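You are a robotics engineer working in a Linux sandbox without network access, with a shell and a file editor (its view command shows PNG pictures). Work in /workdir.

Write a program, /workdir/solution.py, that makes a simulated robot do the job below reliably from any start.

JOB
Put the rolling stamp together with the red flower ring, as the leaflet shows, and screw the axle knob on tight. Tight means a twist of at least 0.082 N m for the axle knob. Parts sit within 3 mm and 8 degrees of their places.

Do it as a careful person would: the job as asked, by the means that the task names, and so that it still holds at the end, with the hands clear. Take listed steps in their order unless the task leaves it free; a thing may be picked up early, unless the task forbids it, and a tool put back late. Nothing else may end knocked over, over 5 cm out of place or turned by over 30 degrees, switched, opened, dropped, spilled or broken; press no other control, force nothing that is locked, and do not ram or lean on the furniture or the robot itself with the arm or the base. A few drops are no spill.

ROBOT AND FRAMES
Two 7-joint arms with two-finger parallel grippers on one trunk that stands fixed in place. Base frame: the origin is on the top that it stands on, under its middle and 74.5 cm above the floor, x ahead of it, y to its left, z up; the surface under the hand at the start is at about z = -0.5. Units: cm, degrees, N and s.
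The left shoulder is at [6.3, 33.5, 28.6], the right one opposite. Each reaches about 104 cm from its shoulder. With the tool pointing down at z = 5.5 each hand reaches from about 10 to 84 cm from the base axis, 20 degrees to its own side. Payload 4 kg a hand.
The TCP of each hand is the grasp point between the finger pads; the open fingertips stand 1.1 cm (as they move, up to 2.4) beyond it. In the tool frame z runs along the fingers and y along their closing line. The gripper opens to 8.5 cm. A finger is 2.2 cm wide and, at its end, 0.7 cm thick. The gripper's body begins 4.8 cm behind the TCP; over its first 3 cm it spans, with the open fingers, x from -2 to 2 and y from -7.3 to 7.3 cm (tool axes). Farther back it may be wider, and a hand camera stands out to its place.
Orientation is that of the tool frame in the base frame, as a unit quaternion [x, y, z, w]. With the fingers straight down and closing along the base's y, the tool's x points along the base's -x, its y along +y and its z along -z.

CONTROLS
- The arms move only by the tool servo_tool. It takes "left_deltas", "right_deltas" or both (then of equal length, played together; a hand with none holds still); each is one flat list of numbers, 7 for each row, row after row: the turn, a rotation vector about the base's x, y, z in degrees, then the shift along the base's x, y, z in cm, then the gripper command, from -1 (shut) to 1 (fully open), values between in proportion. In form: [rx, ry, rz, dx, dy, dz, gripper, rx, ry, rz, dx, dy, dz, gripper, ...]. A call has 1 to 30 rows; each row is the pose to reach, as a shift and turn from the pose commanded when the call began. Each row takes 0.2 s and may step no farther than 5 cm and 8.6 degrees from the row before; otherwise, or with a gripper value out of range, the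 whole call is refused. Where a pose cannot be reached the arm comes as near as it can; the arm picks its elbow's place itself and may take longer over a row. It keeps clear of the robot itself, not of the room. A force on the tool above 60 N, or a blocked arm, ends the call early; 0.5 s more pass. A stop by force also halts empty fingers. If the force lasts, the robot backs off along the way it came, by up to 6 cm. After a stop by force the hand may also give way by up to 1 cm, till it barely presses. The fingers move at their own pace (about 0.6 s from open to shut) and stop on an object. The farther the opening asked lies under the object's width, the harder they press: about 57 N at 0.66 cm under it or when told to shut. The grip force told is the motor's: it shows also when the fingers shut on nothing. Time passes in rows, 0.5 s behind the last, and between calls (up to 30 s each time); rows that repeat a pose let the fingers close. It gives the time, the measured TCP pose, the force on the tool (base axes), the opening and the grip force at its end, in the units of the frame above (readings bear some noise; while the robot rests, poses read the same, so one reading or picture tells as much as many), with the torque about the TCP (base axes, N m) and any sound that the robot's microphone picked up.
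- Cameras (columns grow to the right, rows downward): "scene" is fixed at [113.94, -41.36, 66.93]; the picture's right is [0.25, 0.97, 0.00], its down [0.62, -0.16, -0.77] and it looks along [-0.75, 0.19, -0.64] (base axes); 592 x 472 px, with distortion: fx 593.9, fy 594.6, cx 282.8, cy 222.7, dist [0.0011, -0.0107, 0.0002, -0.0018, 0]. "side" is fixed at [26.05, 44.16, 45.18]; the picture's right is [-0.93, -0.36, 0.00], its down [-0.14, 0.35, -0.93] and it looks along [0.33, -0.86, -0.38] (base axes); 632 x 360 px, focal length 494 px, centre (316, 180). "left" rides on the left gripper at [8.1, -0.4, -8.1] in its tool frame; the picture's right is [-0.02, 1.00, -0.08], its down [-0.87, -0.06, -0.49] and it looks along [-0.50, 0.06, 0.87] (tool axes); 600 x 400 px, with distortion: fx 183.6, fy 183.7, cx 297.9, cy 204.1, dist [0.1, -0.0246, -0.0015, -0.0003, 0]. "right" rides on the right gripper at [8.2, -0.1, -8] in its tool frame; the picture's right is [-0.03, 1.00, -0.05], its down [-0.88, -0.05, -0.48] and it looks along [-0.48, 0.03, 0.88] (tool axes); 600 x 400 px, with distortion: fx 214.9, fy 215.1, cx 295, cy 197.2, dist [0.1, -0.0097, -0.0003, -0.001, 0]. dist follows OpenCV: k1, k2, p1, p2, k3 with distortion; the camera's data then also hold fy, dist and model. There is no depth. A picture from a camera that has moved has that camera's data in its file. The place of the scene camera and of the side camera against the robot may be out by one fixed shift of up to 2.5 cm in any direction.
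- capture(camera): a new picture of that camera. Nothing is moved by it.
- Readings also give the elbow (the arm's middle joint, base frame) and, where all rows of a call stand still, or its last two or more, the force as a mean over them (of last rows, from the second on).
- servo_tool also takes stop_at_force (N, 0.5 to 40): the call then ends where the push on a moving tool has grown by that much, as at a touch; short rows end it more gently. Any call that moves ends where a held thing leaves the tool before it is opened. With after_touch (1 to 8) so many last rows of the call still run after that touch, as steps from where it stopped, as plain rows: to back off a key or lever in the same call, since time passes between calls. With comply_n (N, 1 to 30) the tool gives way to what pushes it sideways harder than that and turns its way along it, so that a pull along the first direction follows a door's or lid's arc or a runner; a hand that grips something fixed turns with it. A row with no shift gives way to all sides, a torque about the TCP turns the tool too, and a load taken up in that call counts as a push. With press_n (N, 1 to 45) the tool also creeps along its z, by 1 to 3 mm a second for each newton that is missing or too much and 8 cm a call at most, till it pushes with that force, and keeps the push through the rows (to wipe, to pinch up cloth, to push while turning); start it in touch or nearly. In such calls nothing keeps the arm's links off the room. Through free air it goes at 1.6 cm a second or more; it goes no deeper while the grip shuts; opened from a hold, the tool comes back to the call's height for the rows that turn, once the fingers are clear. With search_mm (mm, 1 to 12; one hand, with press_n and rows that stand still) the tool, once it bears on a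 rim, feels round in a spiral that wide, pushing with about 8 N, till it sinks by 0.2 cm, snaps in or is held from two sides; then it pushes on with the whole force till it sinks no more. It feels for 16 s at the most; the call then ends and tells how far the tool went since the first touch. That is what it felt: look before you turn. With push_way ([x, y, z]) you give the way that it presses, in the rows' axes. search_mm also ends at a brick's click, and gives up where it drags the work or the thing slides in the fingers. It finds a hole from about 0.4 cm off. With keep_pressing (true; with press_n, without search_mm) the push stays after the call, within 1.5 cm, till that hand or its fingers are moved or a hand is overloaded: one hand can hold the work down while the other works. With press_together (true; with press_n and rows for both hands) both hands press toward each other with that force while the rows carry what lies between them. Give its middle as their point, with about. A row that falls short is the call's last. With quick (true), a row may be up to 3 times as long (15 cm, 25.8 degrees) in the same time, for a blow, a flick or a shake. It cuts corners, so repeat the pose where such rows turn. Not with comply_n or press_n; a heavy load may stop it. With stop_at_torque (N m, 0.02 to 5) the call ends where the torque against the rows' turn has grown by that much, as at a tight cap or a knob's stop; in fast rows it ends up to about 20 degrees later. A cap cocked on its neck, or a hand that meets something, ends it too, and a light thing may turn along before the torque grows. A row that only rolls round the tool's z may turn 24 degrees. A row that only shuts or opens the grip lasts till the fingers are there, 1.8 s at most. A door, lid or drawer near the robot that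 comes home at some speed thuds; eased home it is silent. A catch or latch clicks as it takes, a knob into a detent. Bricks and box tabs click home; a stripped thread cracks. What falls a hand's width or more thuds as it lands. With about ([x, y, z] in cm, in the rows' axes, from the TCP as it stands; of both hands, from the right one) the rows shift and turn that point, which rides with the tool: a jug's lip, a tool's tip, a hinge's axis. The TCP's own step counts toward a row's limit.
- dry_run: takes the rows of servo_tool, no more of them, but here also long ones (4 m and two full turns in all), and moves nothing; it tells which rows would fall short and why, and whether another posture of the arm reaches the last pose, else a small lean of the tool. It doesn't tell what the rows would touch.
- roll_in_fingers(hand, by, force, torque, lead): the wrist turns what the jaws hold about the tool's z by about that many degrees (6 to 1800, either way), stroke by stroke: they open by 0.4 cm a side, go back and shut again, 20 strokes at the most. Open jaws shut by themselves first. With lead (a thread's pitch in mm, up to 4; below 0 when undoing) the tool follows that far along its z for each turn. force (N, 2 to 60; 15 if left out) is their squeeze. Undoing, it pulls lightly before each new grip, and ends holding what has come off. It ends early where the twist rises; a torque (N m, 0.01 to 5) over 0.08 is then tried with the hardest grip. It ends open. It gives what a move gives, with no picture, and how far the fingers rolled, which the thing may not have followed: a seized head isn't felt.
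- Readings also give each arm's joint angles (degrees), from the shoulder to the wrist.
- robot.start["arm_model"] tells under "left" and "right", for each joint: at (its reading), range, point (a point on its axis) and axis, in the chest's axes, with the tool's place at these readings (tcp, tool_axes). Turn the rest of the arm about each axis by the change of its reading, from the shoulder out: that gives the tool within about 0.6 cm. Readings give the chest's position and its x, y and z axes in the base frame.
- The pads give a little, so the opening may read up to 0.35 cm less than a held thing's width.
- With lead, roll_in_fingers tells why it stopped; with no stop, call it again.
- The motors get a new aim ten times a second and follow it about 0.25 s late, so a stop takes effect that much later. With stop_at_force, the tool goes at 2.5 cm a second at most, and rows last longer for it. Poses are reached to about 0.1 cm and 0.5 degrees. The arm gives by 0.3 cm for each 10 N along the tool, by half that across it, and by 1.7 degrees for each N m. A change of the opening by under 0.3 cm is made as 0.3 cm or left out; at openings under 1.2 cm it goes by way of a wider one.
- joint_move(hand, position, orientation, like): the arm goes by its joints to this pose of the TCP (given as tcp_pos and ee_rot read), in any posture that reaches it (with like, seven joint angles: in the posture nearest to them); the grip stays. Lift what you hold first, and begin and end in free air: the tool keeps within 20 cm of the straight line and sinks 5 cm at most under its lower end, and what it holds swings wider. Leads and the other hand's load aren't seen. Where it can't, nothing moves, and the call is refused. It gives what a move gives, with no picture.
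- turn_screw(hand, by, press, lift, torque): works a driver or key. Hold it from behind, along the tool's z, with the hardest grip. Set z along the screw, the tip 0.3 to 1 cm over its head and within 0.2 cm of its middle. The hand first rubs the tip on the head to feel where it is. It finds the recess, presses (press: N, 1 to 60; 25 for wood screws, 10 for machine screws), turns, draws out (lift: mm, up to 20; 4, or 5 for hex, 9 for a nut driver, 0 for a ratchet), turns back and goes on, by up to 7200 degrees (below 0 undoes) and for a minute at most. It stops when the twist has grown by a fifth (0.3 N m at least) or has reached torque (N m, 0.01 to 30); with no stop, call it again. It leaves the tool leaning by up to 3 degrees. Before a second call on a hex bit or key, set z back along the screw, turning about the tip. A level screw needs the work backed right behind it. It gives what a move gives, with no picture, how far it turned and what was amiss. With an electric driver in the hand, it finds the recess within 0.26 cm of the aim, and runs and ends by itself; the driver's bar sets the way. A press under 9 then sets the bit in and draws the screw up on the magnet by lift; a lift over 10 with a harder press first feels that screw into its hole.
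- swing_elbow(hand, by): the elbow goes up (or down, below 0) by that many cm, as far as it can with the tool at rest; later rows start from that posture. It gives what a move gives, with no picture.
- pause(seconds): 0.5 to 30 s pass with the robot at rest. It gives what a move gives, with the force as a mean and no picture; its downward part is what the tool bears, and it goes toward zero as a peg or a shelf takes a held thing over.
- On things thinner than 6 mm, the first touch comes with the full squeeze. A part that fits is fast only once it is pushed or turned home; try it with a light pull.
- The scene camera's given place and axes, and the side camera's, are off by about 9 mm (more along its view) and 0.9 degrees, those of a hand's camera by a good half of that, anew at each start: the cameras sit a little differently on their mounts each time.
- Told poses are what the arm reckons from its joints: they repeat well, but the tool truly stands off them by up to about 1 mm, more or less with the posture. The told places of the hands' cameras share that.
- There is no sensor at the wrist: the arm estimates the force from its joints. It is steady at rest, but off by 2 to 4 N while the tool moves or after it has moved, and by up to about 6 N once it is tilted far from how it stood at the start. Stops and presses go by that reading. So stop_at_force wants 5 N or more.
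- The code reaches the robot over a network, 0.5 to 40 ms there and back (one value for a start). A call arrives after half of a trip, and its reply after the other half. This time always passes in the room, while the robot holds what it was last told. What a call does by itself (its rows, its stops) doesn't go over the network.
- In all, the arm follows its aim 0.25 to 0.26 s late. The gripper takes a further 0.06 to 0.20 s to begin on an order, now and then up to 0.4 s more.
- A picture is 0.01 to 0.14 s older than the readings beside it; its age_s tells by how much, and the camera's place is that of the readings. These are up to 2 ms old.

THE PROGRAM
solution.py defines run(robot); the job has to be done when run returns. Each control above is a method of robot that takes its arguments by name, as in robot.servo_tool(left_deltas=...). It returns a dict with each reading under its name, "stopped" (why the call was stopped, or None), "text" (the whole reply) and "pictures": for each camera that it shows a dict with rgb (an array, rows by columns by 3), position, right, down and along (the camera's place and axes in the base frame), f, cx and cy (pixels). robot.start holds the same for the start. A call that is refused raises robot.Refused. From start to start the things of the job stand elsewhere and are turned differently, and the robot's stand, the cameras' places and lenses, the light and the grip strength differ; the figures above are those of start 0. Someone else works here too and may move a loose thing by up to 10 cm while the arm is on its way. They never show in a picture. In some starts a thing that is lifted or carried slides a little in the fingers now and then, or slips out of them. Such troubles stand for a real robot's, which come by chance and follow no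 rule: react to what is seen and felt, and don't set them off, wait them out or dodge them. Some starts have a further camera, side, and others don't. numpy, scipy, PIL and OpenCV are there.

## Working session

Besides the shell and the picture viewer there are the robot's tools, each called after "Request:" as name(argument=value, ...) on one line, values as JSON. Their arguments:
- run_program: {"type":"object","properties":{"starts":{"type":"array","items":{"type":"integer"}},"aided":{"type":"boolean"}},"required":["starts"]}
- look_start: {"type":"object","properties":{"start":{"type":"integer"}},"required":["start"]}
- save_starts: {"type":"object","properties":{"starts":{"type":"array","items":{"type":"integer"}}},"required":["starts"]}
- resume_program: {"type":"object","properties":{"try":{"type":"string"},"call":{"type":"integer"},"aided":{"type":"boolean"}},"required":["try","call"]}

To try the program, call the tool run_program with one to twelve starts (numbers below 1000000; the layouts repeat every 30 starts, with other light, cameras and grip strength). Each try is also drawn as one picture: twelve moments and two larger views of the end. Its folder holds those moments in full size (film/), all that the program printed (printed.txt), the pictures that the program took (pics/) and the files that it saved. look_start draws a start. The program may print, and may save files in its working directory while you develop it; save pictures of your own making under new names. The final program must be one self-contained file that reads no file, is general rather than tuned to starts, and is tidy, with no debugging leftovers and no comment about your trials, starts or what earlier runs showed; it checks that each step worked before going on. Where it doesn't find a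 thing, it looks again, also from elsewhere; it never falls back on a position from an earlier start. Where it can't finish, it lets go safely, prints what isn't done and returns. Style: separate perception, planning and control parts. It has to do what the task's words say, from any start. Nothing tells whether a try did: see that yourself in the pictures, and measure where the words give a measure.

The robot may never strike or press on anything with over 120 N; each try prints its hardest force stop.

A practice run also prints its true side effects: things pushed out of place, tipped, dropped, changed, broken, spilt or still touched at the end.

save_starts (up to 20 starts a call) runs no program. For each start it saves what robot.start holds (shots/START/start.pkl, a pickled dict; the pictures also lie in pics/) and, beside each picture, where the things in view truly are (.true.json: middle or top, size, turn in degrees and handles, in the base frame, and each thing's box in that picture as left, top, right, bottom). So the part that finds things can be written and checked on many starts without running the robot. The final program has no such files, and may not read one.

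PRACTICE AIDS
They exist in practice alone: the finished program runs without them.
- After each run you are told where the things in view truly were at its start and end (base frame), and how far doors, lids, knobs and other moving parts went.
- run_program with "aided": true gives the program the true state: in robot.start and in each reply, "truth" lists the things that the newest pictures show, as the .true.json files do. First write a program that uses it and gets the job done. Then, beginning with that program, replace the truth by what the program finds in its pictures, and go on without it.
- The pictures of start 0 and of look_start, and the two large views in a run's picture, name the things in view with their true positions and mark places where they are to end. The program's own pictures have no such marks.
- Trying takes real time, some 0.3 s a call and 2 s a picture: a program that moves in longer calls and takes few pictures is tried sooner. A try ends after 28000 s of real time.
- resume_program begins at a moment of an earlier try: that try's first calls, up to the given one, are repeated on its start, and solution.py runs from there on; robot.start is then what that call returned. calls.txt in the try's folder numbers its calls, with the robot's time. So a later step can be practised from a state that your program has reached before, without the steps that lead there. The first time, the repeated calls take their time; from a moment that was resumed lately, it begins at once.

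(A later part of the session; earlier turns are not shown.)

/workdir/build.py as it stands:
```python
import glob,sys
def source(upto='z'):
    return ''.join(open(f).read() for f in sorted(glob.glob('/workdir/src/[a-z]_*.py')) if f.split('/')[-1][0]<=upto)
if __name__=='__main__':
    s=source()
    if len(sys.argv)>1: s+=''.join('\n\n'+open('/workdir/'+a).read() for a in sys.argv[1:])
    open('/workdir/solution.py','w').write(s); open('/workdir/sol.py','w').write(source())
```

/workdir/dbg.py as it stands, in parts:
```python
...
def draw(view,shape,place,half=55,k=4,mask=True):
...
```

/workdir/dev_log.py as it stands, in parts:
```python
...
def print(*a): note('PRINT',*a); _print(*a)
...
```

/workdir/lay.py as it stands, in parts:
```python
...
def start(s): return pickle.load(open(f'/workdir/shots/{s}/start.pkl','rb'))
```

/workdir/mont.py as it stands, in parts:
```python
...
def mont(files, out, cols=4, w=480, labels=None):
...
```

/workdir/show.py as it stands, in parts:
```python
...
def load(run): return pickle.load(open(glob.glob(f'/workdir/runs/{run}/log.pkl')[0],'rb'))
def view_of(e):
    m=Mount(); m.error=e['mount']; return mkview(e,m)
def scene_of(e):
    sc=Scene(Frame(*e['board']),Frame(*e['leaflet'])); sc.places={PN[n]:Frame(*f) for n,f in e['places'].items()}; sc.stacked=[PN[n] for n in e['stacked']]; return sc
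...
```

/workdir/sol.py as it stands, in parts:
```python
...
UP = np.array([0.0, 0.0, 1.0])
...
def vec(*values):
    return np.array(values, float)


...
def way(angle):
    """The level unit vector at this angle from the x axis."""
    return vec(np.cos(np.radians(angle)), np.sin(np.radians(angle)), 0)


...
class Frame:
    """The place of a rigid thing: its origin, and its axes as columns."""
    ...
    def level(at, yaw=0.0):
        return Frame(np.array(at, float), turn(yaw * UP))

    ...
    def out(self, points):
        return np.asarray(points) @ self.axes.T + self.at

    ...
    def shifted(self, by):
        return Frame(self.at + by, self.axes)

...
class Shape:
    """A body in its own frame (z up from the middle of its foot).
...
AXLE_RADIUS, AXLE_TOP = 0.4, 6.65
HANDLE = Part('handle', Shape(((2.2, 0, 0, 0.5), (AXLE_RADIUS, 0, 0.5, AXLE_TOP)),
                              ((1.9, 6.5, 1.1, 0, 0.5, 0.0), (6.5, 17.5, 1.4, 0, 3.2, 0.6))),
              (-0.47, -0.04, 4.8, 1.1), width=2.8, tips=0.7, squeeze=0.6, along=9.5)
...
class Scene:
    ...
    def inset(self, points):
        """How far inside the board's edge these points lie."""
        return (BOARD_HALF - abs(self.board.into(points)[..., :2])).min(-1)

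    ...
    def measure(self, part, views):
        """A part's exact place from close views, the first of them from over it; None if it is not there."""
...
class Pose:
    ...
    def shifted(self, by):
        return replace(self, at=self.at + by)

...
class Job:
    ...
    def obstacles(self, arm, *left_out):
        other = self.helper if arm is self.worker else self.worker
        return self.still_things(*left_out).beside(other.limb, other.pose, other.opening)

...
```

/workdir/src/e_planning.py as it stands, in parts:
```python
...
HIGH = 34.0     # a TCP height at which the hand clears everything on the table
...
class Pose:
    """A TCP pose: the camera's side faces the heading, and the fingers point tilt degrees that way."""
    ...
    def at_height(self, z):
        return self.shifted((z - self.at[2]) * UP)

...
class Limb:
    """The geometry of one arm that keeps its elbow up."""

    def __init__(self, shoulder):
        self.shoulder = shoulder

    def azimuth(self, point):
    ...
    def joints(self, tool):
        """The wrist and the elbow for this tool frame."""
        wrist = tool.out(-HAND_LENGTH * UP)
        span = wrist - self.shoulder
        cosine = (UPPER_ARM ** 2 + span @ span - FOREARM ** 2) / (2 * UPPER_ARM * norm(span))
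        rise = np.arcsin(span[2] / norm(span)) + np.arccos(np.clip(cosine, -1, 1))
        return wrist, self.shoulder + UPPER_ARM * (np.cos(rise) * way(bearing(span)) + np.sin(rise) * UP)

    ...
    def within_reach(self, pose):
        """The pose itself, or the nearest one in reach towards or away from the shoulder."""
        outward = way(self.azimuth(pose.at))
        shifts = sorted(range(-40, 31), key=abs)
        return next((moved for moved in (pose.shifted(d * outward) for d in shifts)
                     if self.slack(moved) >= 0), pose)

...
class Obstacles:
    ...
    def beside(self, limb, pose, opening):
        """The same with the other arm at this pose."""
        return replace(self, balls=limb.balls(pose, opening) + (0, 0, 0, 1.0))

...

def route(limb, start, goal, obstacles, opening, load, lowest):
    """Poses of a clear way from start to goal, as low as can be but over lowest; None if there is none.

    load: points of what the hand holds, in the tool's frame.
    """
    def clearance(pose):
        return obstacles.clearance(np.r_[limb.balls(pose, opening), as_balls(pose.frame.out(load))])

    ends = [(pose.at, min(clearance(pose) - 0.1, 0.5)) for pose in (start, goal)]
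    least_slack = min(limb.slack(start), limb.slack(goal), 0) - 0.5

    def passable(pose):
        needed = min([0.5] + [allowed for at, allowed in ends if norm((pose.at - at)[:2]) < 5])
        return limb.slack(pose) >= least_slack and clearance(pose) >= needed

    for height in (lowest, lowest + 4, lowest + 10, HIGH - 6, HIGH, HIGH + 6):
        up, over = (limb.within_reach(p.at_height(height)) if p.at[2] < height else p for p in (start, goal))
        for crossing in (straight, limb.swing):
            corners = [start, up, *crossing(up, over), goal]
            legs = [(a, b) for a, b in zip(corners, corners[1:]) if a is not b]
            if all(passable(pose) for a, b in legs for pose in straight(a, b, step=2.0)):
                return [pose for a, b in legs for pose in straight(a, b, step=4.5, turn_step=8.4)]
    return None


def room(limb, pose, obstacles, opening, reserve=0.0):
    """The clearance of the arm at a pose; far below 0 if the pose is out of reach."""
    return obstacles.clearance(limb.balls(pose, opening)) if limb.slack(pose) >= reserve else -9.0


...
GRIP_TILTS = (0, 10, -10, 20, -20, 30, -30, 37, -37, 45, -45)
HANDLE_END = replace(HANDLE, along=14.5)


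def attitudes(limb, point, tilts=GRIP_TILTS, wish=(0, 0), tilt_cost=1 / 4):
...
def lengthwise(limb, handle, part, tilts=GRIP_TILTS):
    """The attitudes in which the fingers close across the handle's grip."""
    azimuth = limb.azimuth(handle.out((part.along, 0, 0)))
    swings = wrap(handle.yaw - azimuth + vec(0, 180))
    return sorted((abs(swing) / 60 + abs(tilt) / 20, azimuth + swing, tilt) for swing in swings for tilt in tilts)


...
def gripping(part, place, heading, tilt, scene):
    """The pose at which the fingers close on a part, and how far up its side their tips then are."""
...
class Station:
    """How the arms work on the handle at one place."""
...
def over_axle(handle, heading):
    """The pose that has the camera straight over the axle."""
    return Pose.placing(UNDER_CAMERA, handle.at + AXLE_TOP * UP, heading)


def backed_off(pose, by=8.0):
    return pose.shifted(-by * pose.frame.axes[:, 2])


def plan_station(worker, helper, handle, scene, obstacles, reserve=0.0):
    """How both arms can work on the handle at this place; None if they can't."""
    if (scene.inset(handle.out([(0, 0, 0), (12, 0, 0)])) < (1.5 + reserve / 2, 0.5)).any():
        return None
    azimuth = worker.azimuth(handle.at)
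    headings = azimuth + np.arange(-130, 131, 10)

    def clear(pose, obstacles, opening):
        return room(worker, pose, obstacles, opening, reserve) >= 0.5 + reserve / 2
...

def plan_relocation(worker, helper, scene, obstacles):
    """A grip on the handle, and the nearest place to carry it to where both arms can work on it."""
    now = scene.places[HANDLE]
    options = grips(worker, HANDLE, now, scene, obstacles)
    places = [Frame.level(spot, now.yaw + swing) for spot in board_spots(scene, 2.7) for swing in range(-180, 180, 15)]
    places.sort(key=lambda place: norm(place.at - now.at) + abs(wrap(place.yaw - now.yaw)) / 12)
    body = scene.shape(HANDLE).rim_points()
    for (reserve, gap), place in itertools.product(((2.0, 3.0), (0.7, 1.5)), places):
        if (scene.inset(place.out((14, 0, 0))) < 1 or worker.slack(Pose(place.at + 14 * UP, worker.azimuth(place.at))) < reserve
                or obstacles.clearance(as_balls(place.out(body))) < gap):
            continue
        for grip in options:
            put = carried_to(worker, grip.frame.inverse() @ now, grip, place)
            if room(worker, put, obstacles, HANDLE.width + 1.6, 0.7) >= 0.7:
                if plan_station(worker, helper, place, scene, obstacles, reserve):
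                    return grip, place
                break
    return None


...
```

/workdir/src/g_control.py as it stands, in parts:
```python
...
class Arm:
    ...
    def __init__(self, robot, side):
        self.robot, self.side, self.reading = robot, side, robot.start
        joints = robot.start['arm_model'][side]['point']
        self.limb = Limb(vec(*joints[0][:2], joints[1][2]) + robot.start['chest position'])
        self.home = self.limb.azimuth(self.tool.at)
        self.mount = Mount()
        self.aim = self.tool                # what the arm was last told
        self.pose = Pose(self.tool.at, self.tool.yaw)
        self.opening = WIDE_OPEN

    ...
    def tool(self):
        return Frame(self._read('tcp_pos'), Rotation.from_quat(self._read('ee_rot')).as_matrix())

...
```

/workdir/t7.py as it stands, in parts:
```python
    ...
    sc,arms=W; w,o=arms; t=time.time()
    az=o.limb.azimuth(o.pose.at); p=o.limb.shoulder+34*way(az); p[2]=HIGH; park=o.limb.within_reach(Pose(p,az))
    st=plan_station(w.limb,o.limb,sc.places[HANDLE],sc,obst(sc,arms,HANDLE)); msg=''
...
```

View /workdir/v/a.png

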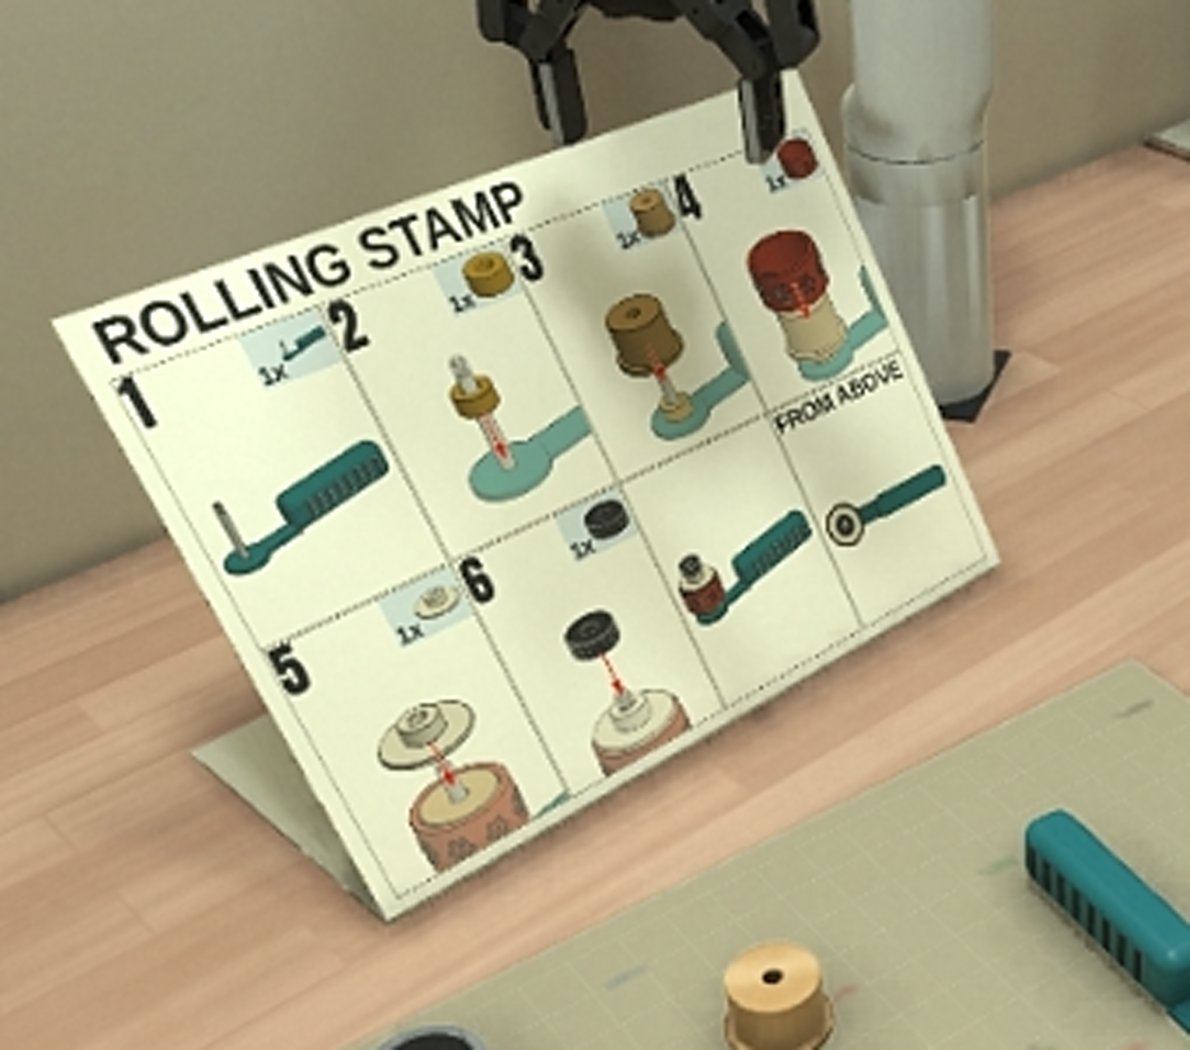

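```bash
cd /workdir && for r in 007 008 009 010 011 012; do echo "== $r"; wc -l runs/${r}_start9/printed.txt; done; for r in 009 010 011 012; do echo "== $r"; sed -n '/^def run/,$p' runs/${r}_start9/solution.py | cut -c1-200 | tail -45; cut -c1-200 runs/${r}_start9/printed.txt | tail -32; done
```

```text
== 007
56 runs/007_start9/printed.txt
== 008
35 runs/008_start9/printed.txt
== 009
46 runs/009_start9/printed.txt
== 010
43 runs/010_start9/printed.txt
== 011
78 runs/011_start9/printed.txt
== 012
66 runs/012_start9/printed.txt
== 009
def run(robot):
    d=Dev(robot,'left'); z0=0.40
    d.jump([50,30,28],down(0))
    def tr(*names):
        d.snap('t'); print('      ',[(n,d.truth[n]['centre'],d.truth[n]['yaw'],d.truth[n]['tilt']) for n in names+('roller handle',)])
    ax=np.array([57.72,28.18])
    for name,w,h,low,sq in [('spacer',2.12,1.0,0.2,0.4),('roller drum',4.2,3.1,1.4,0.4),('flower ring',5.3,2.6,1.2,0.15),('side disc',2.2,1.2,0.45,0.4),('axle knob',2.8,1.3,0.25,0.4)]:
        off=low+ext(w); yaw=0
        c=np.array(d.truth[name]['centre'][:2])
        d.move([c[0],c[1],13],down(yaw),g=G(w+1.6)); d.move([c[0],c[1],z0+h+3.5]); 
        for k in range(3):
            d.snap('a'); c=np.array(d.truth[name]['centre'][:2]); d.move([c[0],c[1],z0+h+3.5],down(-60 if name=='spacer' and c[0]<62 else 0),hold=2)
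        d.move([c[0],c[1],z0+off],step=1,hold=1); d.snap(name+' pre')
        d.move(g=G(w-sq),hold=5); d.show(name+' grip'); d.snap(name+' grip')
        e=np.array(d.r['left_tcp_pos'][:2])-c
        d.move([c[0],c[1],z0+6.65+off+1.0]); d.show('lift')
        d.move([ax[0]-4,ax[1],z0+6.65+off+1.0],down(0)); d.snap(name+' look'); d.move([ax[0],ax[1],z0+6.65+off+0.3],hold=1); d.show('over')
        goal={'spacer':0.5,'roller drum':1.5,'flower ring':1.9,'side disc':4.6,'axle knob':6.3}[name]
        d.move([d.p[0],d.p[1],z0+goal+off-0.2],step=0.3,stop_at_force=6); print('foot z',d.r['left_tcp_pos'][2]-off-z0)
        if name=='axle knob': break
        if d.r['left_tcp_pos'][2]-off-z0>goal+0.4:
            d.move(hold=3,press_n=10,search_mm=3); print('foot z',d.r['left_tcp_pos'][2]-off-z0)
        d.snap(name+' down')
        d.move(d.p+[0,0,0.05],g=G(w+1.0),hold=4)
        d.move([d.p[0],d.p[1],13]); tr(name)
        if name in('spacer','roller drum'): ax=np.array(d.truth[name]['centre'][:2])*0.5+ax*0.5
    tr('axle knob')
    d.save()
over t 60.8 p [57.6, 28.33, 10.9] F [-0.3, -0.9, 0.6] T [0.11, -0.02, -0.02] w 4.12 21.1 q [5.0, 39.7, -0.1, 87.8, 0.2, 52.6, -5.2] None
resync t 62.1 p [57.66, 28.3, 10.62] F [0.3, 0.6, 1.5] T [-0.01, 0.15, 0.09] w 4.12 20.5 q [5.0, 40.0, -0.1, 87.8, 0.2, 52.3, -5.2] stopped in row 4 (left hand): the force on the tool changed by as mu
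    ["stopped in row 4 (left hand): the force on the tool changed by as much as was asked; the commanded pose now lies on the row's line, as far along as the tool got"]
foot z 6.577514172353818
resync t 70.4 p [57.21, 28.5, 5.42] F [-1.0, 0.4, -0.2] T [0.1, -0.18, 0.15] w 4.12 20.3 q [4.7, 44.3, -0.2, 91.0, 0.1, 44.9, -4.9] stopped in row 4 (left hand): it sank and bears again, or is held fr
    ['the left tool went since the first touch: [-0.44, 0.16, -5.18]', 'stopped in row 4 (left hand): it sank and bears again, or is held from two sides; the commanded pose is now the measured one']
foot z 1.3775141723538193
       [('roller drum', [57.2, 28.6, 3.4], -125.0, 0), ('roller handle', [50.8, 24.4, 3.7], -146.0, 0)]
flower ring grip t 83.1 p [33.23, 24.39, 3.69] F [1.7, -0.6, 0.0] T [-0.01, 0.08, 0.13] w 5.2 1.0 q [17.1, 29.7, 0.0, 136.1, -0.5, 14.2, -16.6] None
lift t 84.0 p [33.16, 24.38, 11.33] F [0.2, 0.5, -0.5] T [0.01, 0.05, -0.05] w 5.2 1.0 q [17.5, 16.4, 0.3, 131.7, -0.3, 31.9, -16.9] None
over t 86.9 p [57.39, 28.45, 10.58] F [-0.6, -0.2, -1.0] T [0.01, 0.14, 0.1] w 5.2 1.1 q [5.7, 39.7, 1.4, 88.4, -1.3, 52.0, -3.8] None
resync t 91.3 p [57.43, 28.48, 5.58] F [-0.5, 0.2, 1.6] T [-0.02, 0.12, 0.24] w 5.24 4.5 q [5.6, 44.2, 1.3, 90.6, -1.4, 45.2, -3.7] stopped in row 18 (left hand): the force on the tool changed by as m
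    ["stopped in row 18 (left hand): the force on the tool changed by as much as was asked; the commanded pose now lies on the row's line, as far along as the tool got"]
foot z 1.912397541966993
       [('flower ring', [57.4, 28.6, 3.6], 37.0, 0), ('roller handle', [50.8, 24.4, 3.7], -147.0, 0)]
side disc grip t 103.3 p [54.03, 10.72, 3.29] F [0.8, 1.0, 1.6] T [0.05, 0.04, 0.24] w 2.2 27.7 q [25.8, 47.7, 1.5, 88.4, -1.2, 43.9, -24.0] None
lift t 104.3 p [54.09, 10.7, 10.98] F [2.2, -0.3, -2.2] T [0.15, 0.3, 0.0] w 2.2 27.1 q [25.9, 40.8, 1.6, 85.1, -1.0, 54.0, -24.2] None
over t 108.5 p [57.37, 28.44, 10.2] F [1.4, 0.7, 2.9] T [-0.17, 0.21, 0.13] w 2.2 27.5 q [5.8, 39.9, 1.2, 88.9, -0.6, 51.1, -4.6] None
resync t 109.9 p [57.3, 28.48, 9.84] F [-0.3, 0.7, 2.2] T [-0.02, 0.02, 0.18] w 2.2 26.8 q [5.8, 40.2, 1.2, 89.2, -0.6, 50.5, -4.6] stopped in row 4 (left hand): the force on the tool changed by as mu
    ["stopped in row 4 (left hand): the force on the tool changed by as much as was asked; the commanded pose now lies on the row's line, as far along as the tool got"]
foot z 6.577790922537256
resync t 113.8 p [57.24, 28.52, 7.89] F [0.3, 0.7, 0.7] T [0.0, -0.04, 0.11] w 2.2 27.3 q [5.8, 41.7, 1.2, 90.5, -0.7, 47.5, -4.5] stopped in row 4 (left hand): it sank and bears again, or is held fro
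    ['the left tool went since the first touch: [-0.07, 0.04, -1.94]', 'stopped in row 4 (left hand): it sank and bears again, or is held from two sides; the commanded pose is now the measured one']
foot z 4.627790922537256
       [('side disc', [57.3, 28.6, 5.6], 56.0, 0), ('roller handle', [50.8, 24.5, 3.7], -147.0, 0)]
axle knob grip t 126.8 p [51.03, 32.88, 3.01] F [0.5, 0.8, -2.1] T [-0.1, 0.03, 0.08] w 2.72 18.6 q [0.3, 41.3, 0.6, 105.3, -1.0, 33.6, 0.9] None
lift t 128.5 p [50.99, 32.9, 10.6] F [-0.9, -1.3, -0.3] T [0.25, -0.16, 0.07] w 2.72 18.3 q [0.4, 33.0, 0.7, 102.3, -0.7, 44.9, 0.7] None
over t 131.3 p [57.35, 28.58, 10.02] F [1.2, 1.9, 0.0] T [-0.35, 0.22, 0.15] w 2.72 18.7 q [5.3, 40.2, 1.0, 88.7, -1.0, 51.3, -4.0] None
resync t 132.4 p [57.41, 28.58, 9.66] F [-0.7, 1.3, 0.2] T [-0.2, -0.05, 0.16] w 2.72 19.1 q [5.4, 40.4, 1.1, 89.1, -0.9, 50.4, -4.1] stopped in row 3 (left hand): the force on the tool changed by as 
    ["stopped in row 3 (left hand): the force on the tool changed by as much as was asked; the commanded pose now lies on the row's line, as far along as the tool got"]
foot z 6.629557539448792
       [('axle knob', [57.4, 28.7, 7.7], 133.0, 0), ('roller handle', [50.7, 24.9, 3.8], -150.0, 0)]
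== 010
def run(robot):
    d=Dev(robot,'left'); d.g=G(2.4); z0=0.4
    e=Dev(robot,'right')
    def tr():
        d.snap('t'); print('      ',d.truth['axle knob']['centre'],d.truth['axle knob']['yaw'],d.truth['axle knob']['tilt'],'handle',d.truth['roller handle']['centre'],d.truth['roller handle']['yaw'])
    d.move(d.p+[0,0,1.0]); tr()
    t=d.truth['roller handle']; ax=d.axle(); a=np.radians(t['yaw']); u=np.array([np.cos(a),np.sin(a)])
    g=ax+14.5*u; R=down(t['yaw']+180,45)
    e.jump([25,-5,35],down(60,30),like=[40,20,0,90,0,60,0]); e.show()
    p=np.array([g[0],g[1],z0+2.9])
    e.move(p+[-4*u[0]*-1,-4*u[1]*-1,12],R,g=G(5.5),step=2); e.show(); e.snap('h')
    e.move(p,R,step=1,hold=1); e.show(); e.snap('h')
    e.move(g=G(1.5),hold=6); e.show('held'); e.snap('h'); tr()
    d.snap('scene','scene')
    c=np.array(d.truth['side disc']['centre'][:2])
    d.move([c[0]+0.03,c[1]-0.08,d.p[2]],hold=1); d.move(d.p-[0,0,1.6],step=0.2,stop_at_force=5); tr()
    for k in range(8):
        d.r=robot.roll_in_fingers(hand='left',by=480,force=15,torque=0.07,lead=1.25); d.sync(); d.show('roll'); d.extra(); tr()
        print('     right',d.r['right_force'],d.r['right_torque'])
    d.log+=e.log
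    d.save()
roll t 187.7 p [57.56, 28.63, 9.94] F [0.9, 1.3, 0.5] T [-0.04, 0.17, 0.11] w 4.08 0.0 q [-13.2, 44.6, -30.6, 87.8, 25.9, 54.6, 95.1] None
    ['hardest press of base, trunk or arm so far: 60 N', 'stops so far: 1', 'fingers rolled: 480.0', 'strokes: 4']
       [57.5, 28.7, 7.6] 14.0 1 handle [50.8, 24.9, 4.0] -151.0
     right [-0.2, -1.6, -2.1] [0.11, -0.12, -0.02]
roll t 232.7 p [57.57, 28.69, 10.18] F [-0.6, 0.1, 1.6] T [-0.02, -0.01, -0.03] w 4.08 0.1 q [-4.1, 40.7, -14.7, 89.4, 12.8, 50.3, 45.6] None
    ['hardest press of base, trunk or arm so far: 60 N', 'stops so far: 1', 'fingers rolled: 480.0', 'strokes: 4']
       [57.5, 28.7, 7.5] -105.0 1 handle [50.8, 24.9, 4.0] -150.0
     right [0.5, -0.8, -1.2] [-0.03, 0.08, 0.05]
roll t 256.2 p [57.55, 28.57, 10.61] F [0.9, 0.4, -1.7] T [-0.09, 0.15, 0.12] w 0.0 57.0 q [0.6, 39.7, -6.9, 89.0, 5.7, 50.8, 21.3] the grip shut on nothing
    ['hardest press of base, trunk or arm so far: 60 N', 'stops so far: 1', 'fingers rolled: 150.0', 'strokes: 2', 'stopped: the grip shut on nothing']
       [57.5, 28.7, 7.4] 116.0 1 handle [50.8, 24.9, 3.9] -150.0
     right [-0.1, -1.9, -4.1] [0.17, -0.36, 0.12]
roll t 258.3 p [57.55, 28.57, 10.61] F [0.7, 0.3, -1.7] T [-0.06, 0.13, 0.13] w 0.0 57.6 q [0.6, 39.7, -6.9, 89.0, 5.7, 50.8, 21.3] the jaws are shut, and hold nothing
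    ['hardest press of base, trunk or arm so far: 60 N', 'stops so far: 1', 'fingers rolled: 0.0', 'strokes: 0', 'stopped: the jaws are shut, and hold nothing']
       [57.5, 28.7, 7.4] 116.0 1 handle [50.8, 24.9, 3.9] -150.0
     right [0.1, -2.0, -4.1] [0.17, -0.35, 0.16]
roll t 260.3 p [57.55, 28.57, 10.61] F [0.9, 0.4, -1.9] T [-0.08, 0.15, 0.13] w 0.0 56.8 q [0.6, 39.7, -6.9, 89.0, 5.7, 50.8, 21.3] the jaws are shut, and hold nothing
    ['hardest press of base, trunk or arm so far: 60 N', 'stops so far: 1', 'fingers rolled: 0.0', 'strokes: 0', 'stopped: the jaws are shut, and hold nothing']
       [57.5, 28.7, 7.4] 116.0 1 handle [50.8, 24.9, 3.9] -150.0
     right [0.1, -2.0, -4.2] [0.21, -0.36, 0.14]
roll t 262.4 p [57.55, 28.57, 10.61] F [0.8, 0.4, -1.7] T [-0.09, 0.14, 0.11] w 0.0 57.6 q [0.6, 39.7, -6.9, 89.0, 5.7, 50.8, 21.3] the jaws are shut, and hold nothing
    ['hardest press of base, trunk or arm so far: 60 N', 'stops so far: 1', 'fingers rolled: 0.0', 'strokes: 0', 'stopped: the jaws are shut, and hold nothing']
       [57.5, 28.7, 7.4] 116.0 1 handle [50.8, 24.9, 3.9] -150.0
     right [0.0, -2.1, -4.3] [0.18, -0.37, 0.12]
roll t 264.4 p [57.55, 28.57, 10.61] F [0.8, 0.3, -1.8] T [-0.07, 0.14, 0.13] w 0.0 57.7 q [0.6, 39.7, -6.9, 89.0, 5.7, 50.8, 21.3] the jaws are shut, and hold nothing
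    ['hardest press of base, trunk or arm so far: 60 N', 'stops so far: 1', 'fingers rolled: 0.0', 'strokes: 0', 'stopped: the jaws are shut, and hold nothing']
       [57.5, 28.7, 7.4] 116.0 1 handle [50.8, 24.9, 3.9] -150.0
     right [0.1, -1.8, -4.3] [0.17, -0.36, 0.11]
roll t 266.5 p [57.55, 28.57, 10.61] F [0.9, 0.5, -1.7] T [-0.1, 0.15, 0.11] w 0.0 57.7 q [0.6, 39.7, -6.9, 89.0, 5.7, 50.8, 21.3] the jaws are shut, and hold nothing
    ['hardest press of base, trunk or arm so far: 60 N', 'stops so far: 1', 'fingers rolled: 0.0', 'strokes: 0', 'stopped: the jaws are shut, and hold nothing']
       [57.5, 28.7, 7.4] 116.0 1 handle [50.8, 24.9, 3.9] -150.0
     right [-0.1, -2.0, -4.2] [0.2, -0.37, 0.13]
== 011
def run(robot):
    d=Dev(robot,'left'); d.g=G(2.4); z0=0.4
    e=Dev(robot,'right')
    def tr():
        d.snap('t'); print('      ',d.truth['axle knob']['centre'],d.truth['axle knob']['yaw'],d.truth['axle knob']['tilt'],'handle',d.truth['roller handle']['centre'],d.truth['roller handle']['yaw'])
    d.move(d.p-[0,0,0.05],g=G(3.8),hold=3); tr()
    t=d.truth['roller handle']; ax=np.array(d.truth['axle knob']['centre'][:2]); a=np.radians(t['yaw']); u=np.array([np.cos(a),np.sin(a)])
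    g=ax+14.5*u; R=down(t['yaw']+180,40)
    p=np.array([g[0],g[1],z0+2.9])
    e.jump([38,10,35],down(50,0),like=[50,25,0,80,0,70,0]); e.show()
    e.jump(p+[4*u[0],4*u[1],12],R,like=[55,40,0,90,0,30,0]); e.show()
    e.move(p,R,g=G(5.5),step=1,hold=1); e.show()
    e.move(g=G(2.4),hold=6); e.show('held'); tr()
    c=np.array(d.truth['axle knob']['centre'][:2]); z=z0+6.65+2.4
    for k in range(16):
        d.move([c[0],c[1],z],down(75),g=G(3.8),rstep=10,hold=1); d.show('back')
        d.move(g=G(2.5),hold=3)
        z-=0.125*150/360
        d.move([c[0],c[1],z],down(-75),rstep=8,stop_at_torque=0.12); d.show('turned'); tr()
        if d.r['stopped']: print('STOP',k,Rot.from_quat(d.r['left_ee_rot']).as_euler('xyz',degrees=True)); 
        if d.r['stopped'] and k>12: break
        d.move(g=G(3.8),hold=2)
    d.save()
resync t 259.9 p [57.39, 28.66, 8.98] F [2.1, 0.6, 0.9] T [0.04, 0.24, 0.13] w 2.76 14.6 q [2.3, 41.2, -4.2, 89.3, 3.9, 49.6, 10.1] stopped in row 13 (left hand): the torque grew by the amount asked; 
    ['stopped in row 13 (left hand): the torque grew by the amount asked; the commanded pose is now the measured one']
turned t 259.9 p [57.39, 28.66, 8.98] F [2.1, 0.6, 0.9] T [0.04, 0.24, 0.13] w 2.76 14.6 q [2.3, 41.2, -4.2, 89.3, 3.9, 49.6, 10.1] stopped in row 13 (left hand): the torque grew by the amount asked; 
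       [57.3, 28.8, 7.2] -26.0 0 handle [50.7, 25.0, 3.7] -150.0
STOP 9 [-1.79660621e+02  5.39293809e-02 -1.80582380e+01]
back t 263.9 p [57.39, 28.66, 8.91] F [0.8, 1.1, -2.6] T [-0.22, 0.15, 0.07] w 3.76 0.0 q [17.3, 42.0, 20.8, 89.9, -17.6, 51.3, -65.6] None
resync t 270.2 p [57.35, 28.69, 8.88] F [0.0, 0.9, 0.3] T [-0.11, 0.08, 0.04] w 2.72 11.7 q [0.0, 41.5, -7.9, 89.4, 7.2, 49.5, 21.2] stopped in row 15 (left hand): the torque grew by the amount asked;
    ['stopped in row 15 (left hand): the torque grew by the amount asked; the commanded pose is now the measured one']
turned t 270.2 p [57.35, 28.69, 8.88] F [0.0, 0.9, 0.3] T [-0.11, 0.08, 0.04] w 2.72 11.7 q [0.0, 41.5, -7.9, 89.4, 7.2, 49.5, 21.2] stopped in row 15 (left hand): the torque grew by the amount asked;
       [57.3, 28.8, 7.2] -133.0 0 handle [50.7, 25.0, 3.7] -150.0
STOP 10 [-1.79748236e+02 -4.76711428e-02 -3.16862690e+01]
back t 274.6 p [57.42, 28.7, 8.91] F [1.1, 0.6, 0.5] T [0.0, 0.12, 0.09] w 3.84 0.1 q [17.1, 42.0, 20.6, 89.9, -17.6, 51.3, -65.1] None
turned t 280.5 p [57.38, 28.66, 8.88] F [0.1, 0.6, 0.9] T [0.07, -0.05, -0.08] w 2.81 19.5 q [-7.0, 43.0, -19.6, 89.0, 17.3, 50.9, 56.7] None
       [57.3, 28.8, 7.2] 76.0 0 handle [50.7, 25.0, 3.7] -150.0
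back t 286.0 p [57.4, 28.65, 8.87] F [1.5, -1.0, 0.5] T [0.13, 0.16, 0.05] w 3.8 0.2 q [17.0, 42.0, 20.5, 90.1, -17.8, 51.1, -64.9] None
resync t 289.7 p [57.36, 28.66, 8.88] F [1.4, -0.7, 0.0] T [0.17, 0.13, -0.09] w 2.81 15.0 q [8.4, 41.2, 6.0, 89.5, -5.1, 49.8, -20.7] stopped in row 9 (left hand): the torque grew by the amount asked
    ['stopped in row 9 (left hand): the torque grew by the amount asked; the commanded pose is now the measured one']
turned t 289.7 p [57.36, 28.66, 8.88] F [1.4, -0.7, 0.0] T [0.17, 0.13, -0.09] w 2.81 15.0 q [8.4, 41.2, 6.0, 89.5, -5.1, 49.8, -20.7] stopped in row 9 (left hand): the torque grew by the amount asked
       [57.3, 28.8, 7.1] 22.0 0 handle [50.7, 25.0, 3.7] -150.0
STOP 12 [-1.79867187e+02  9.27401887e-02  2.01487729e+01]
back t 292.9 p [57.42, 28.74, 8.79] F [1.5, -0.3, 1.7] T [0.18, 0.3, 0.07] w 3.8 0.2 q [16.9, 42.1, 20.6, 90.1, -17.9, 51.0, -65.2] None
turned t 299.2 p [57.37, 28.68, 8.73] F [-0.8, -1.0, 0.6] T [0.06, -0.03, 0.06] w 2.76 13.5 q [-6.8, 43.2, -19.4, 89.0, 17.3, 50.7, 56.2] None
       [57.3, 28.8, 7.1] -129.0 0 handle [50.7, 25.0, 3.7] -150.0
back t 304.5 p [57.37, 28.73, 8.73] F [0.3, 0.4, 0.7] T [0.0, 0.0, 0.06] w 3.8 0.0 q [17.0, 42.1, 20.6, 90.2, -17.9, 50.9, -65.1] None
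turned t 310.3 p [57.35, 28.69, 8.69] F [0.8, 0.2, -0.1] T [-0.06, 0.25, 0.02] w 2.76 14.2 q [-6.9, 43.2, -19.5, 89.1, 17.3, 50.7, 56.2] None
       [57.3, 28.8, 7.0] 81.0 0 handle [50.7, 25.0, 3.7] -150.0
back t 315.6 p [57.37, 28.72, 8.62] F [2.5, -0.1, 1.0] T [0.1, 0.41, -0.04] w 3.76 0.0 q [17.0, 42.4, 20.6, 89.7, -17.8, 51.4, -65.1] None
resync t 318.4 p [57.36, 28.72, 8.62] F [0.1, -1.9, 1.1] T [0.33, -0.04, 0.05] w 2.76 14.5 q [14.5, 42.0, 16.3, 89.7, -14.0, 50.6, -51.7] stopped in row 3 (left hand): the torque grew by the amount as
    ['stopped in row 3 (left hand): the torque grew by the amount asked; the commanded pose is now the measured one']
turned t 318.4 p [57.36, 28.72, 8.62] F [0.1, -1.9, 1.1] T [0.33, -0.04, 0.05] w 2.76 14.5 q [14.5, 42.0, 16.3, 89.7, -14.0, 50.6, -51.7] stopped in row 3 (left hand): the torque grew by the amount as
       [57.3, 28.8, 7.0] 65.0 0 handle [50.7, 25.0, 3.7] -150.0
STOP 15 [-1.79788156e+02  1.43861195e-01  5.85099090e+01]
== 012
def run(robot):
    d=Dev(robot,'left'); d.g=G(3.8); z0=0.4
    def tr():
        d.snap('t'); k=d.truth['axle knob']; return k['centre'][2],k['yaw'],d.truth['roller handle']['yaw']
    def rest(s=1.5):
        r=robot.pause(seconds=s); 
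        T=np.array(r['right_torque']); F=np.array(r['right_force']); lever=(np.array(r['right_tcp_pos'])-r['left_tcp_pos'])/100
        return r['left_torque'][2], round(T[2]+np.cross(lever,F)[2],3)
    d.move(hold=2)
    c=[57.36,28.72]; z=8.6
    last=tr()[1]; tot=0
    for k in range(6):
        d.move([c[0],c[1],z],down(75),g=G(3.8),rstep=10,hold=1)
        d.move(g=G(2.0),hold=3); d.show('grip'); print(rest())
        for yaw in ((-75,) if k<2 else (50,25,0,-25,-50,-75)):
            d.move([c[0],c[1],z],down(yaw),rstep=8); a=tr(); tot+=(last-a[1]+30)%360-30; last=a[1]
            print(k,yaw,'knob',a,'tot',tot,'rest',rest(),d.r['stopped'],[l for l in d.r['text'].split('\n') if 'sound' in l or 'hear' in l])
        d.move(g=G(3.8),hold=2); print('open',rest()); z-=0.04
    print(d.r['text'])
    d.save()
open (0.11, np.float64(0.068))
grip t 453.8 p [57.35, 28.61, 8.42] F [0.5, 0.2, -1.3] T [-0.12, -0.36, 0.07] w 2.76 56.2 q [17.3, 42.3, 20.7, 90.5, -18.1, 50.3, -65.1] None
(0.08, np.float64(0.151))
5 50 knob (6.9, 129.0, -152.0) tot 296.0 rest (0.95, np.float64(-0.75)) None []
5 25 knob (6.9, 130.0, -151.0) tot 295.0 rest (0.68, np.float64(-0.19)) None []
5 0 knob (6.9, 130.0, -151.0) tot 295.0 rest (0.66, np.float64(-0.463)) None []
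5 -25 knob (6.9, 129.0, -151.0) tot 296.0 rest (0.83, np.float64(-0.712)) None []
5 -50 knob (6.9, 129.0, -152.0) tot 296.0 rest (0.92, np.float64(-0.492)) None []
5 -75 knob (6.9, 128.0, -153.0) tot 297.0 rest (1.02, np.float64(-0.935)) None []
open (0.06, np.float64(-0.339))
clock: 477.6
left_tcp_pos: [57.35, 28.59, 8.35]
left_ee_rot: [0.793, -0.609, 0.001, -0.001]
left_force: [0.7, -0.2, -0.8]
left_mean force: [0.74, 0.26, -0.11]
left_torque: [0.05, 0.08, 0.06]
left_gripper_width: 3.8
left_gripper_force: 0.0
left_joint angles: [-6.9, 43.5, -19.5, 89.3, 17.5, 50.2, 56.1]
left_elbow: [34.49, 37.0, 59.29]
right_tcp_pos: [44.79, 21.49, 3.28]
right_ee_rot: [0.908, 0.243, 0.329, -0.089]
right_force: [-1.1, 0.8, -0.3]
right_mean force: [-1.08, -0.8, -0.72]
right_torque: [-0.15, -0.13, -0.14]
right_gripper_width: 2.81
right_gripper_force: 28.0
right_joint angles: [83.0, 56.1, 30.9, 97.5, -6.9, -1.4, -35.1]
right_elbow: [10.91, 1.78, 51.81]
left joints allow a turn about the tool's z of: [150.0, -290.0]
chest position: [0.01, -0.02, 28.59]
chest axes: [[1.0, 0.0, 0.0], [0.0, 1.0, 0.0], [0.0, 0.0, 1.0]]
```

```bash
cd /workdir && python - <<'E'
import re
def sub(path, old, new, count=1):
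    s=open(path).read()
    assert old in s, (path, old)
    open(path,'w').write(s.replace(old,new,count))
P='src/e_planning.py'
sub(P,'''    def __init__(self, shoulder):
        self.shoulder = shoulder
''','''    def __init__(self, shoulder, hand):
        self.shoulder = shoulder
        self.rest = self.raised(self.azimuth(hand), 34)

    def raised(self, azimuth, distance, tilt=0.0):
        """A pose high over the table, this way from the shoulder."""
        return self.within_reach(Pose(self.shoulder + distance * way(azimuth), azimuth, tilt).at_height(HIGH))
''')
sub(P,'''def route(limb, start, goal, obstacles, opening, load, lowest):
    """Poses of a clear way from start to goal, as low as can be but over lowest; None if there is none.
''','''def route(limb, start, goal, obstacles, opening, load=np.zeros((0, 3)), lowest=9.5):
    """Poses of a clear way from start to goal, low but at least lowest over the board; None if there is none.
''')
sub(P,'''    for height in (lowest, lowest + 4, lowest + 10, HIGH - 6, HIGH, HIGH + 6):
''','''    for height in (*(obstacles.floor + lowest + vec(0, 4, 10)), HIGH - 6, HIGH, HIGH + 6):
''')
s=open(P).read()
a=s.index('def plan_station'); b=s.index('def plan_relocation')
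s=s[:a]+'''def plan_stroke(worker, handle, obstacles, reserve):
    """The headings from and to which the hand can turn the knob, half a turn apart at the most."""
    azimuth = worker.azimuth(handle.at)

    def clear(heading):
        return room(worker, Pose(handle.at + 8.5 * UP, heading), obstacles, 3.8, reserve) >= 0.5 + reserve / 2

    runs = [list(run) for ok, run in itertools.groupby(azimuth + np.arange(-130, 131, 10), clear) if ok]
    run = max(runs, key=len, default=[azimuth])
    last = max(run[0], min(azimuth - 75, run[-1] - 150))
    return min(run[-1], last + 150), last


def plan_station(worker, helper, handle, scene, obstacles, reserve=0.0):
    """How both arms can work on the handle at this place; None if they can't."""
    if (scene.inset(handle.out([(0, 0, 0), (12, 0, 0)])) < (1.5 + reserve / 2, 0.5)).any():
        return None
    azimuth, gap, options = worker.azimuth(handle.at), 0.5 + reserve / 2, []
    for _, heading, tilt in lengthwise(helper, handle, HANDLE_END, (30, -30, 40, -40, 20, -20, 50)):
        hold = gripping(HANDLE_END, handle, heading, tilt, scene)[0]
        if all(room(helper, pose, obstacles, HOLD_OPENING, reserve) >= gap for pose in (hold, backed_off(hold))):
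            shared = obstacles.beside(helper, hold, HOLD_OPENING)
            options.append((hold, shared, plan_stroke(worker, handle, shared, reserve)))
    for hold, shared, (first, last) in sorted(options, key=lambda option: round(np.diff(option[2])[0])):
        if first - last < 70 + 20 * reserve:
            break
        for heading in sorted(np.arange(last, first + 1, 10), key=lambda heading: abs(heading - azimuth - 20)):
            watch = over_axle(handle, heading)
            needs = ((watch, shared, 6.9), (Pose(handle.at + 3 * UP, heading), obstacles, 3.1),
                     (Pose(handle.at + 5 * UP, heading), obstacles, 6.3))
            if all(room(worker, *need, reserve) >= gap for need in needs):
                way_in = obstacles.beside(worker, watch, 3.8 + reserve)
                if route(helper, helper.rest, backed_off(hold), way_in, HOLD_OPENING):
                    return Station(heading, hold, (first, last))
    return None


'''+s[b:]
s=s.replace("HANDLE_END = replace(HANDLE, along=14.5)\n","HANDLE_END = replace(HANDLE, along=14.5)\nHOLD_OPENING = 5.5\n")
open(P,'w').write(s)
sub('src/g_control.py','''        self.limb = Limb(vec(*joints[0][:2], joints[1][2]) + robot.start['chest position'])
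        self.home = self.limb.azimuth(self.tool.at)
''','''        self.limb = Limb(vec(*joints[0][:2], joints[1][2]) + robot.start['chest position'], self.tool.at)
''')
sub('t7.py',"az=o.limb.azimuth(o.pose.at); p=o.limb.shoulder+34*way(az); p[2]=HIGH; park=o.limb.within_reach(Pose(p,az))","park=o.limb.rest")
E
python build.py && export OMP_NUM_THREADS=1 && time python t7.py
```

```text
0 right  stroke 150 hold tilt 40 ['0', '0', '0', '-10', '0'] 0.3s
1 right move 2 cm -135 deg (tilt 0) stroke 150 hold tilt -20 ['-10', '30', '0', '0', '0'] 5.1s
2 no truth
3 left  stroke 150 hold tilt 40 ['0', '0', '-30', '-20', '-20'] 0.4s
4 left  stroke 150 hold tilt -20 ['0', '-20', '0', '0', '-10'] 0.3s
5 right  stroke 150 hold tilt 40 ['10', '0', '0', '0', '0'] 0.3s
6 left move 10 cm -135 deg (tilt 0) stroke 150 hold tilt 40 ['0', '-20', '0', '0', '0'] 1.0s
7 left move 6 cm -75 deg (tilt 0) stroke 150 hold tilt -20 ['10', '0', '0', '0', '0'] 2.8s
8 right move 13 cm 0 deg (tilt 10) stroke 150 hold tilt 40 ['0', '0', '0', '0', '0'] 0.4s
9 left  stroke 150 hold tilt 40 ['0', '0', '0', '0', '0'] 0.3s
10 right move 2 cm 15 deg (tilt 0) stroke 150 hold tilt -30 ['0', '0', '0', '0', '10'] 0.9s
11 right move 6 cm -30 deg (tilt 0) stroke 150 hold tilt -20 ['30', '0', '10', '0', '20'] 2.1s
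12 left  stroke 150 hold tilt 40 ['0', '0', '-20', '0', '-20'] 0.3s
13 left move 17 cm 30 deg (tilt -10) stroke 150 hold tilt 40 ['0', '0', '0', '-20', '0'] 0.7s
14 left  stroke 150 hold tilt 40 ['0', '0', '0', '-10', '-20'] 0.3s
15 left move 12 cm -180 deg (tilt -10) stroke 150 hold tilt -20 ['20', '0', '0', '0', '0'] 2.0s
16 right move 12 cm -30 deg (tilt 10) stroke 150 hold tilt 40 ['0', '0', '0', 'NONE(54)', '0'] 0.5s
17 no truth
18 left move 4 cm -120 deg (tilt 0) stroke 150 hold tilt 40 ['0', '0', '0', '0', '0'] 1.1s
19 left  stroke 150 hold tilt -30 ['0', '-20', '0', '0', '0'] 0.4s
20 right move 4 cm 30 deg (tilt 0) stroke 150 hold tilt -20 ['0', '0', '10', '-10', '0'] 0.8s
21 right move 23 cm -75 deg (tilt 0) stroke 150 hold tilt 40 ['0', '0', '0', '0', '0'] 2.7s
22 right  stroke 150 hold tilt 40 ['0', '10', '0', '0', '0'] 0.3s
23 left move 1 cm 135 deg (tilt 0) stroke 150 hold tilt 40 ['0', '-10', '0', '0', '-30'] 1.0s
24 right move 16 cm -15 deg (tilt 0) stroke 150 hold tilt -20 ['10', '20', '0', '0', '0'] 1.6s
25 left move 1 cm 60 deg (tilt 0) stroke 150 hold tilt 40 ['0', '0', '0', '-10', '0'] 0.5s
26 left move 1 cm -90 deg (tilt 0) stroke 150 hold tilt -20 ['0', '0', '30', '0', '10'] 1.8s
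27 left move 0 cm -15 deg (tilt 0) stroke 150 hold tilt -30 ['0', '0', '-20', '0', '0'] 0.6s
28 left move 2 cm 45 deg (tilt 0) stroke 150 hold tilt -20 ['0', '0', '0', '0', '-20'] 0.5s
29 left  stroke 150 hold tilt -20 ['0', '20', '0', '0', '0'] 0.7s
real	0m30.496s
user	0m30.046s
sys	0m0.292s
```

```bash
cd /workdir && python show.py 018_start11 173 173 && python - <<'E'
from show import *
L=load('018_start11'); E=[e for e in L if e['stack'][-2]=='measure_axle']
ims=[]
for e in E:
    v=view_of(e); sc=scene_of(e); p=sc.measure(HANDLE,[v]); p=Frame.level((*p.at[:2],0.45),p.yaw)
    print(e['n'],p.at.round(2),[ (n,e['truth'][n]['centre']) for n in ('side disc','roller drum') if n in e['truth']])
    ims.append(draw(v,Shape(((AXLE_RADIUS, 0, AXLE_TOP - 0.8, AXLE_TOP),)).raised(-6.5*0),p.shifted(0*UP),half=30,k=6,mask=False) if 0 else draw(v,Shape(((AXLE_RADIUS, 0, -0.8, 0.0),)),p.shifted(AXLE_TOP*UP),half=30,k=6,mask=False))
mont(ims,'v/a.png',5,360,[str(e['n']) for e in E])
E
```

```text
59 [63.08 -4.41  0.45] [('side disc', [43.6, -3.9, 1.1]), ('roller drum', [67.1, -22.1, 2.0])]
87 [63.03 -4.27  0.45] [('side disc', [43.6, -3.9, 1.1]), ('roller drum', [59.8, -11.9, 14.0])]
120 [62.93 -4.31  0.45] [('side disc', [43.6, -3.9, 1.1]), ('roller drum', [63.0, -4.3, 3.5])]
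140 [62.93 -4.3   0.45] [('side disc', [59.7, -12.0, 13.8]), ('roller drum', [63.0, -4.3, 3.5])]
173 [62.99 -4.4   0.45] [('side disc', [62.9, -4.3, 5.7]), ('roller drum', [62.9, -4.3, 3.5])]
189 [62.94 -4.3   0.45] [('side disc', [62.9, -4.3, 5.7]), ('roller drum', [62.9, -4.3, 3.5])]
205 [62.95 -4.41  0.45] [('side disc', [62.9, -4.3, 5.7]), ('roller drum', [62.9, -4.3, 3.5])]
221 [62.87 -4.38  0.45] [('side disc', [62.9, -4.3, 5.7]), ('roller drum', [62.9, -4.3, 3.5])]
237 [62.95 -4.44  0.45] [('side disc', [62.9, -4.3, 5.7]), ('roller drum', [62.9, -4.3, 3.5])]
253 [62.9  -4.43  0.45] [('side disc', [62.9, -4.3, 5.7]), ('roller drum', [62.9, -4.3, 3.5])]
```

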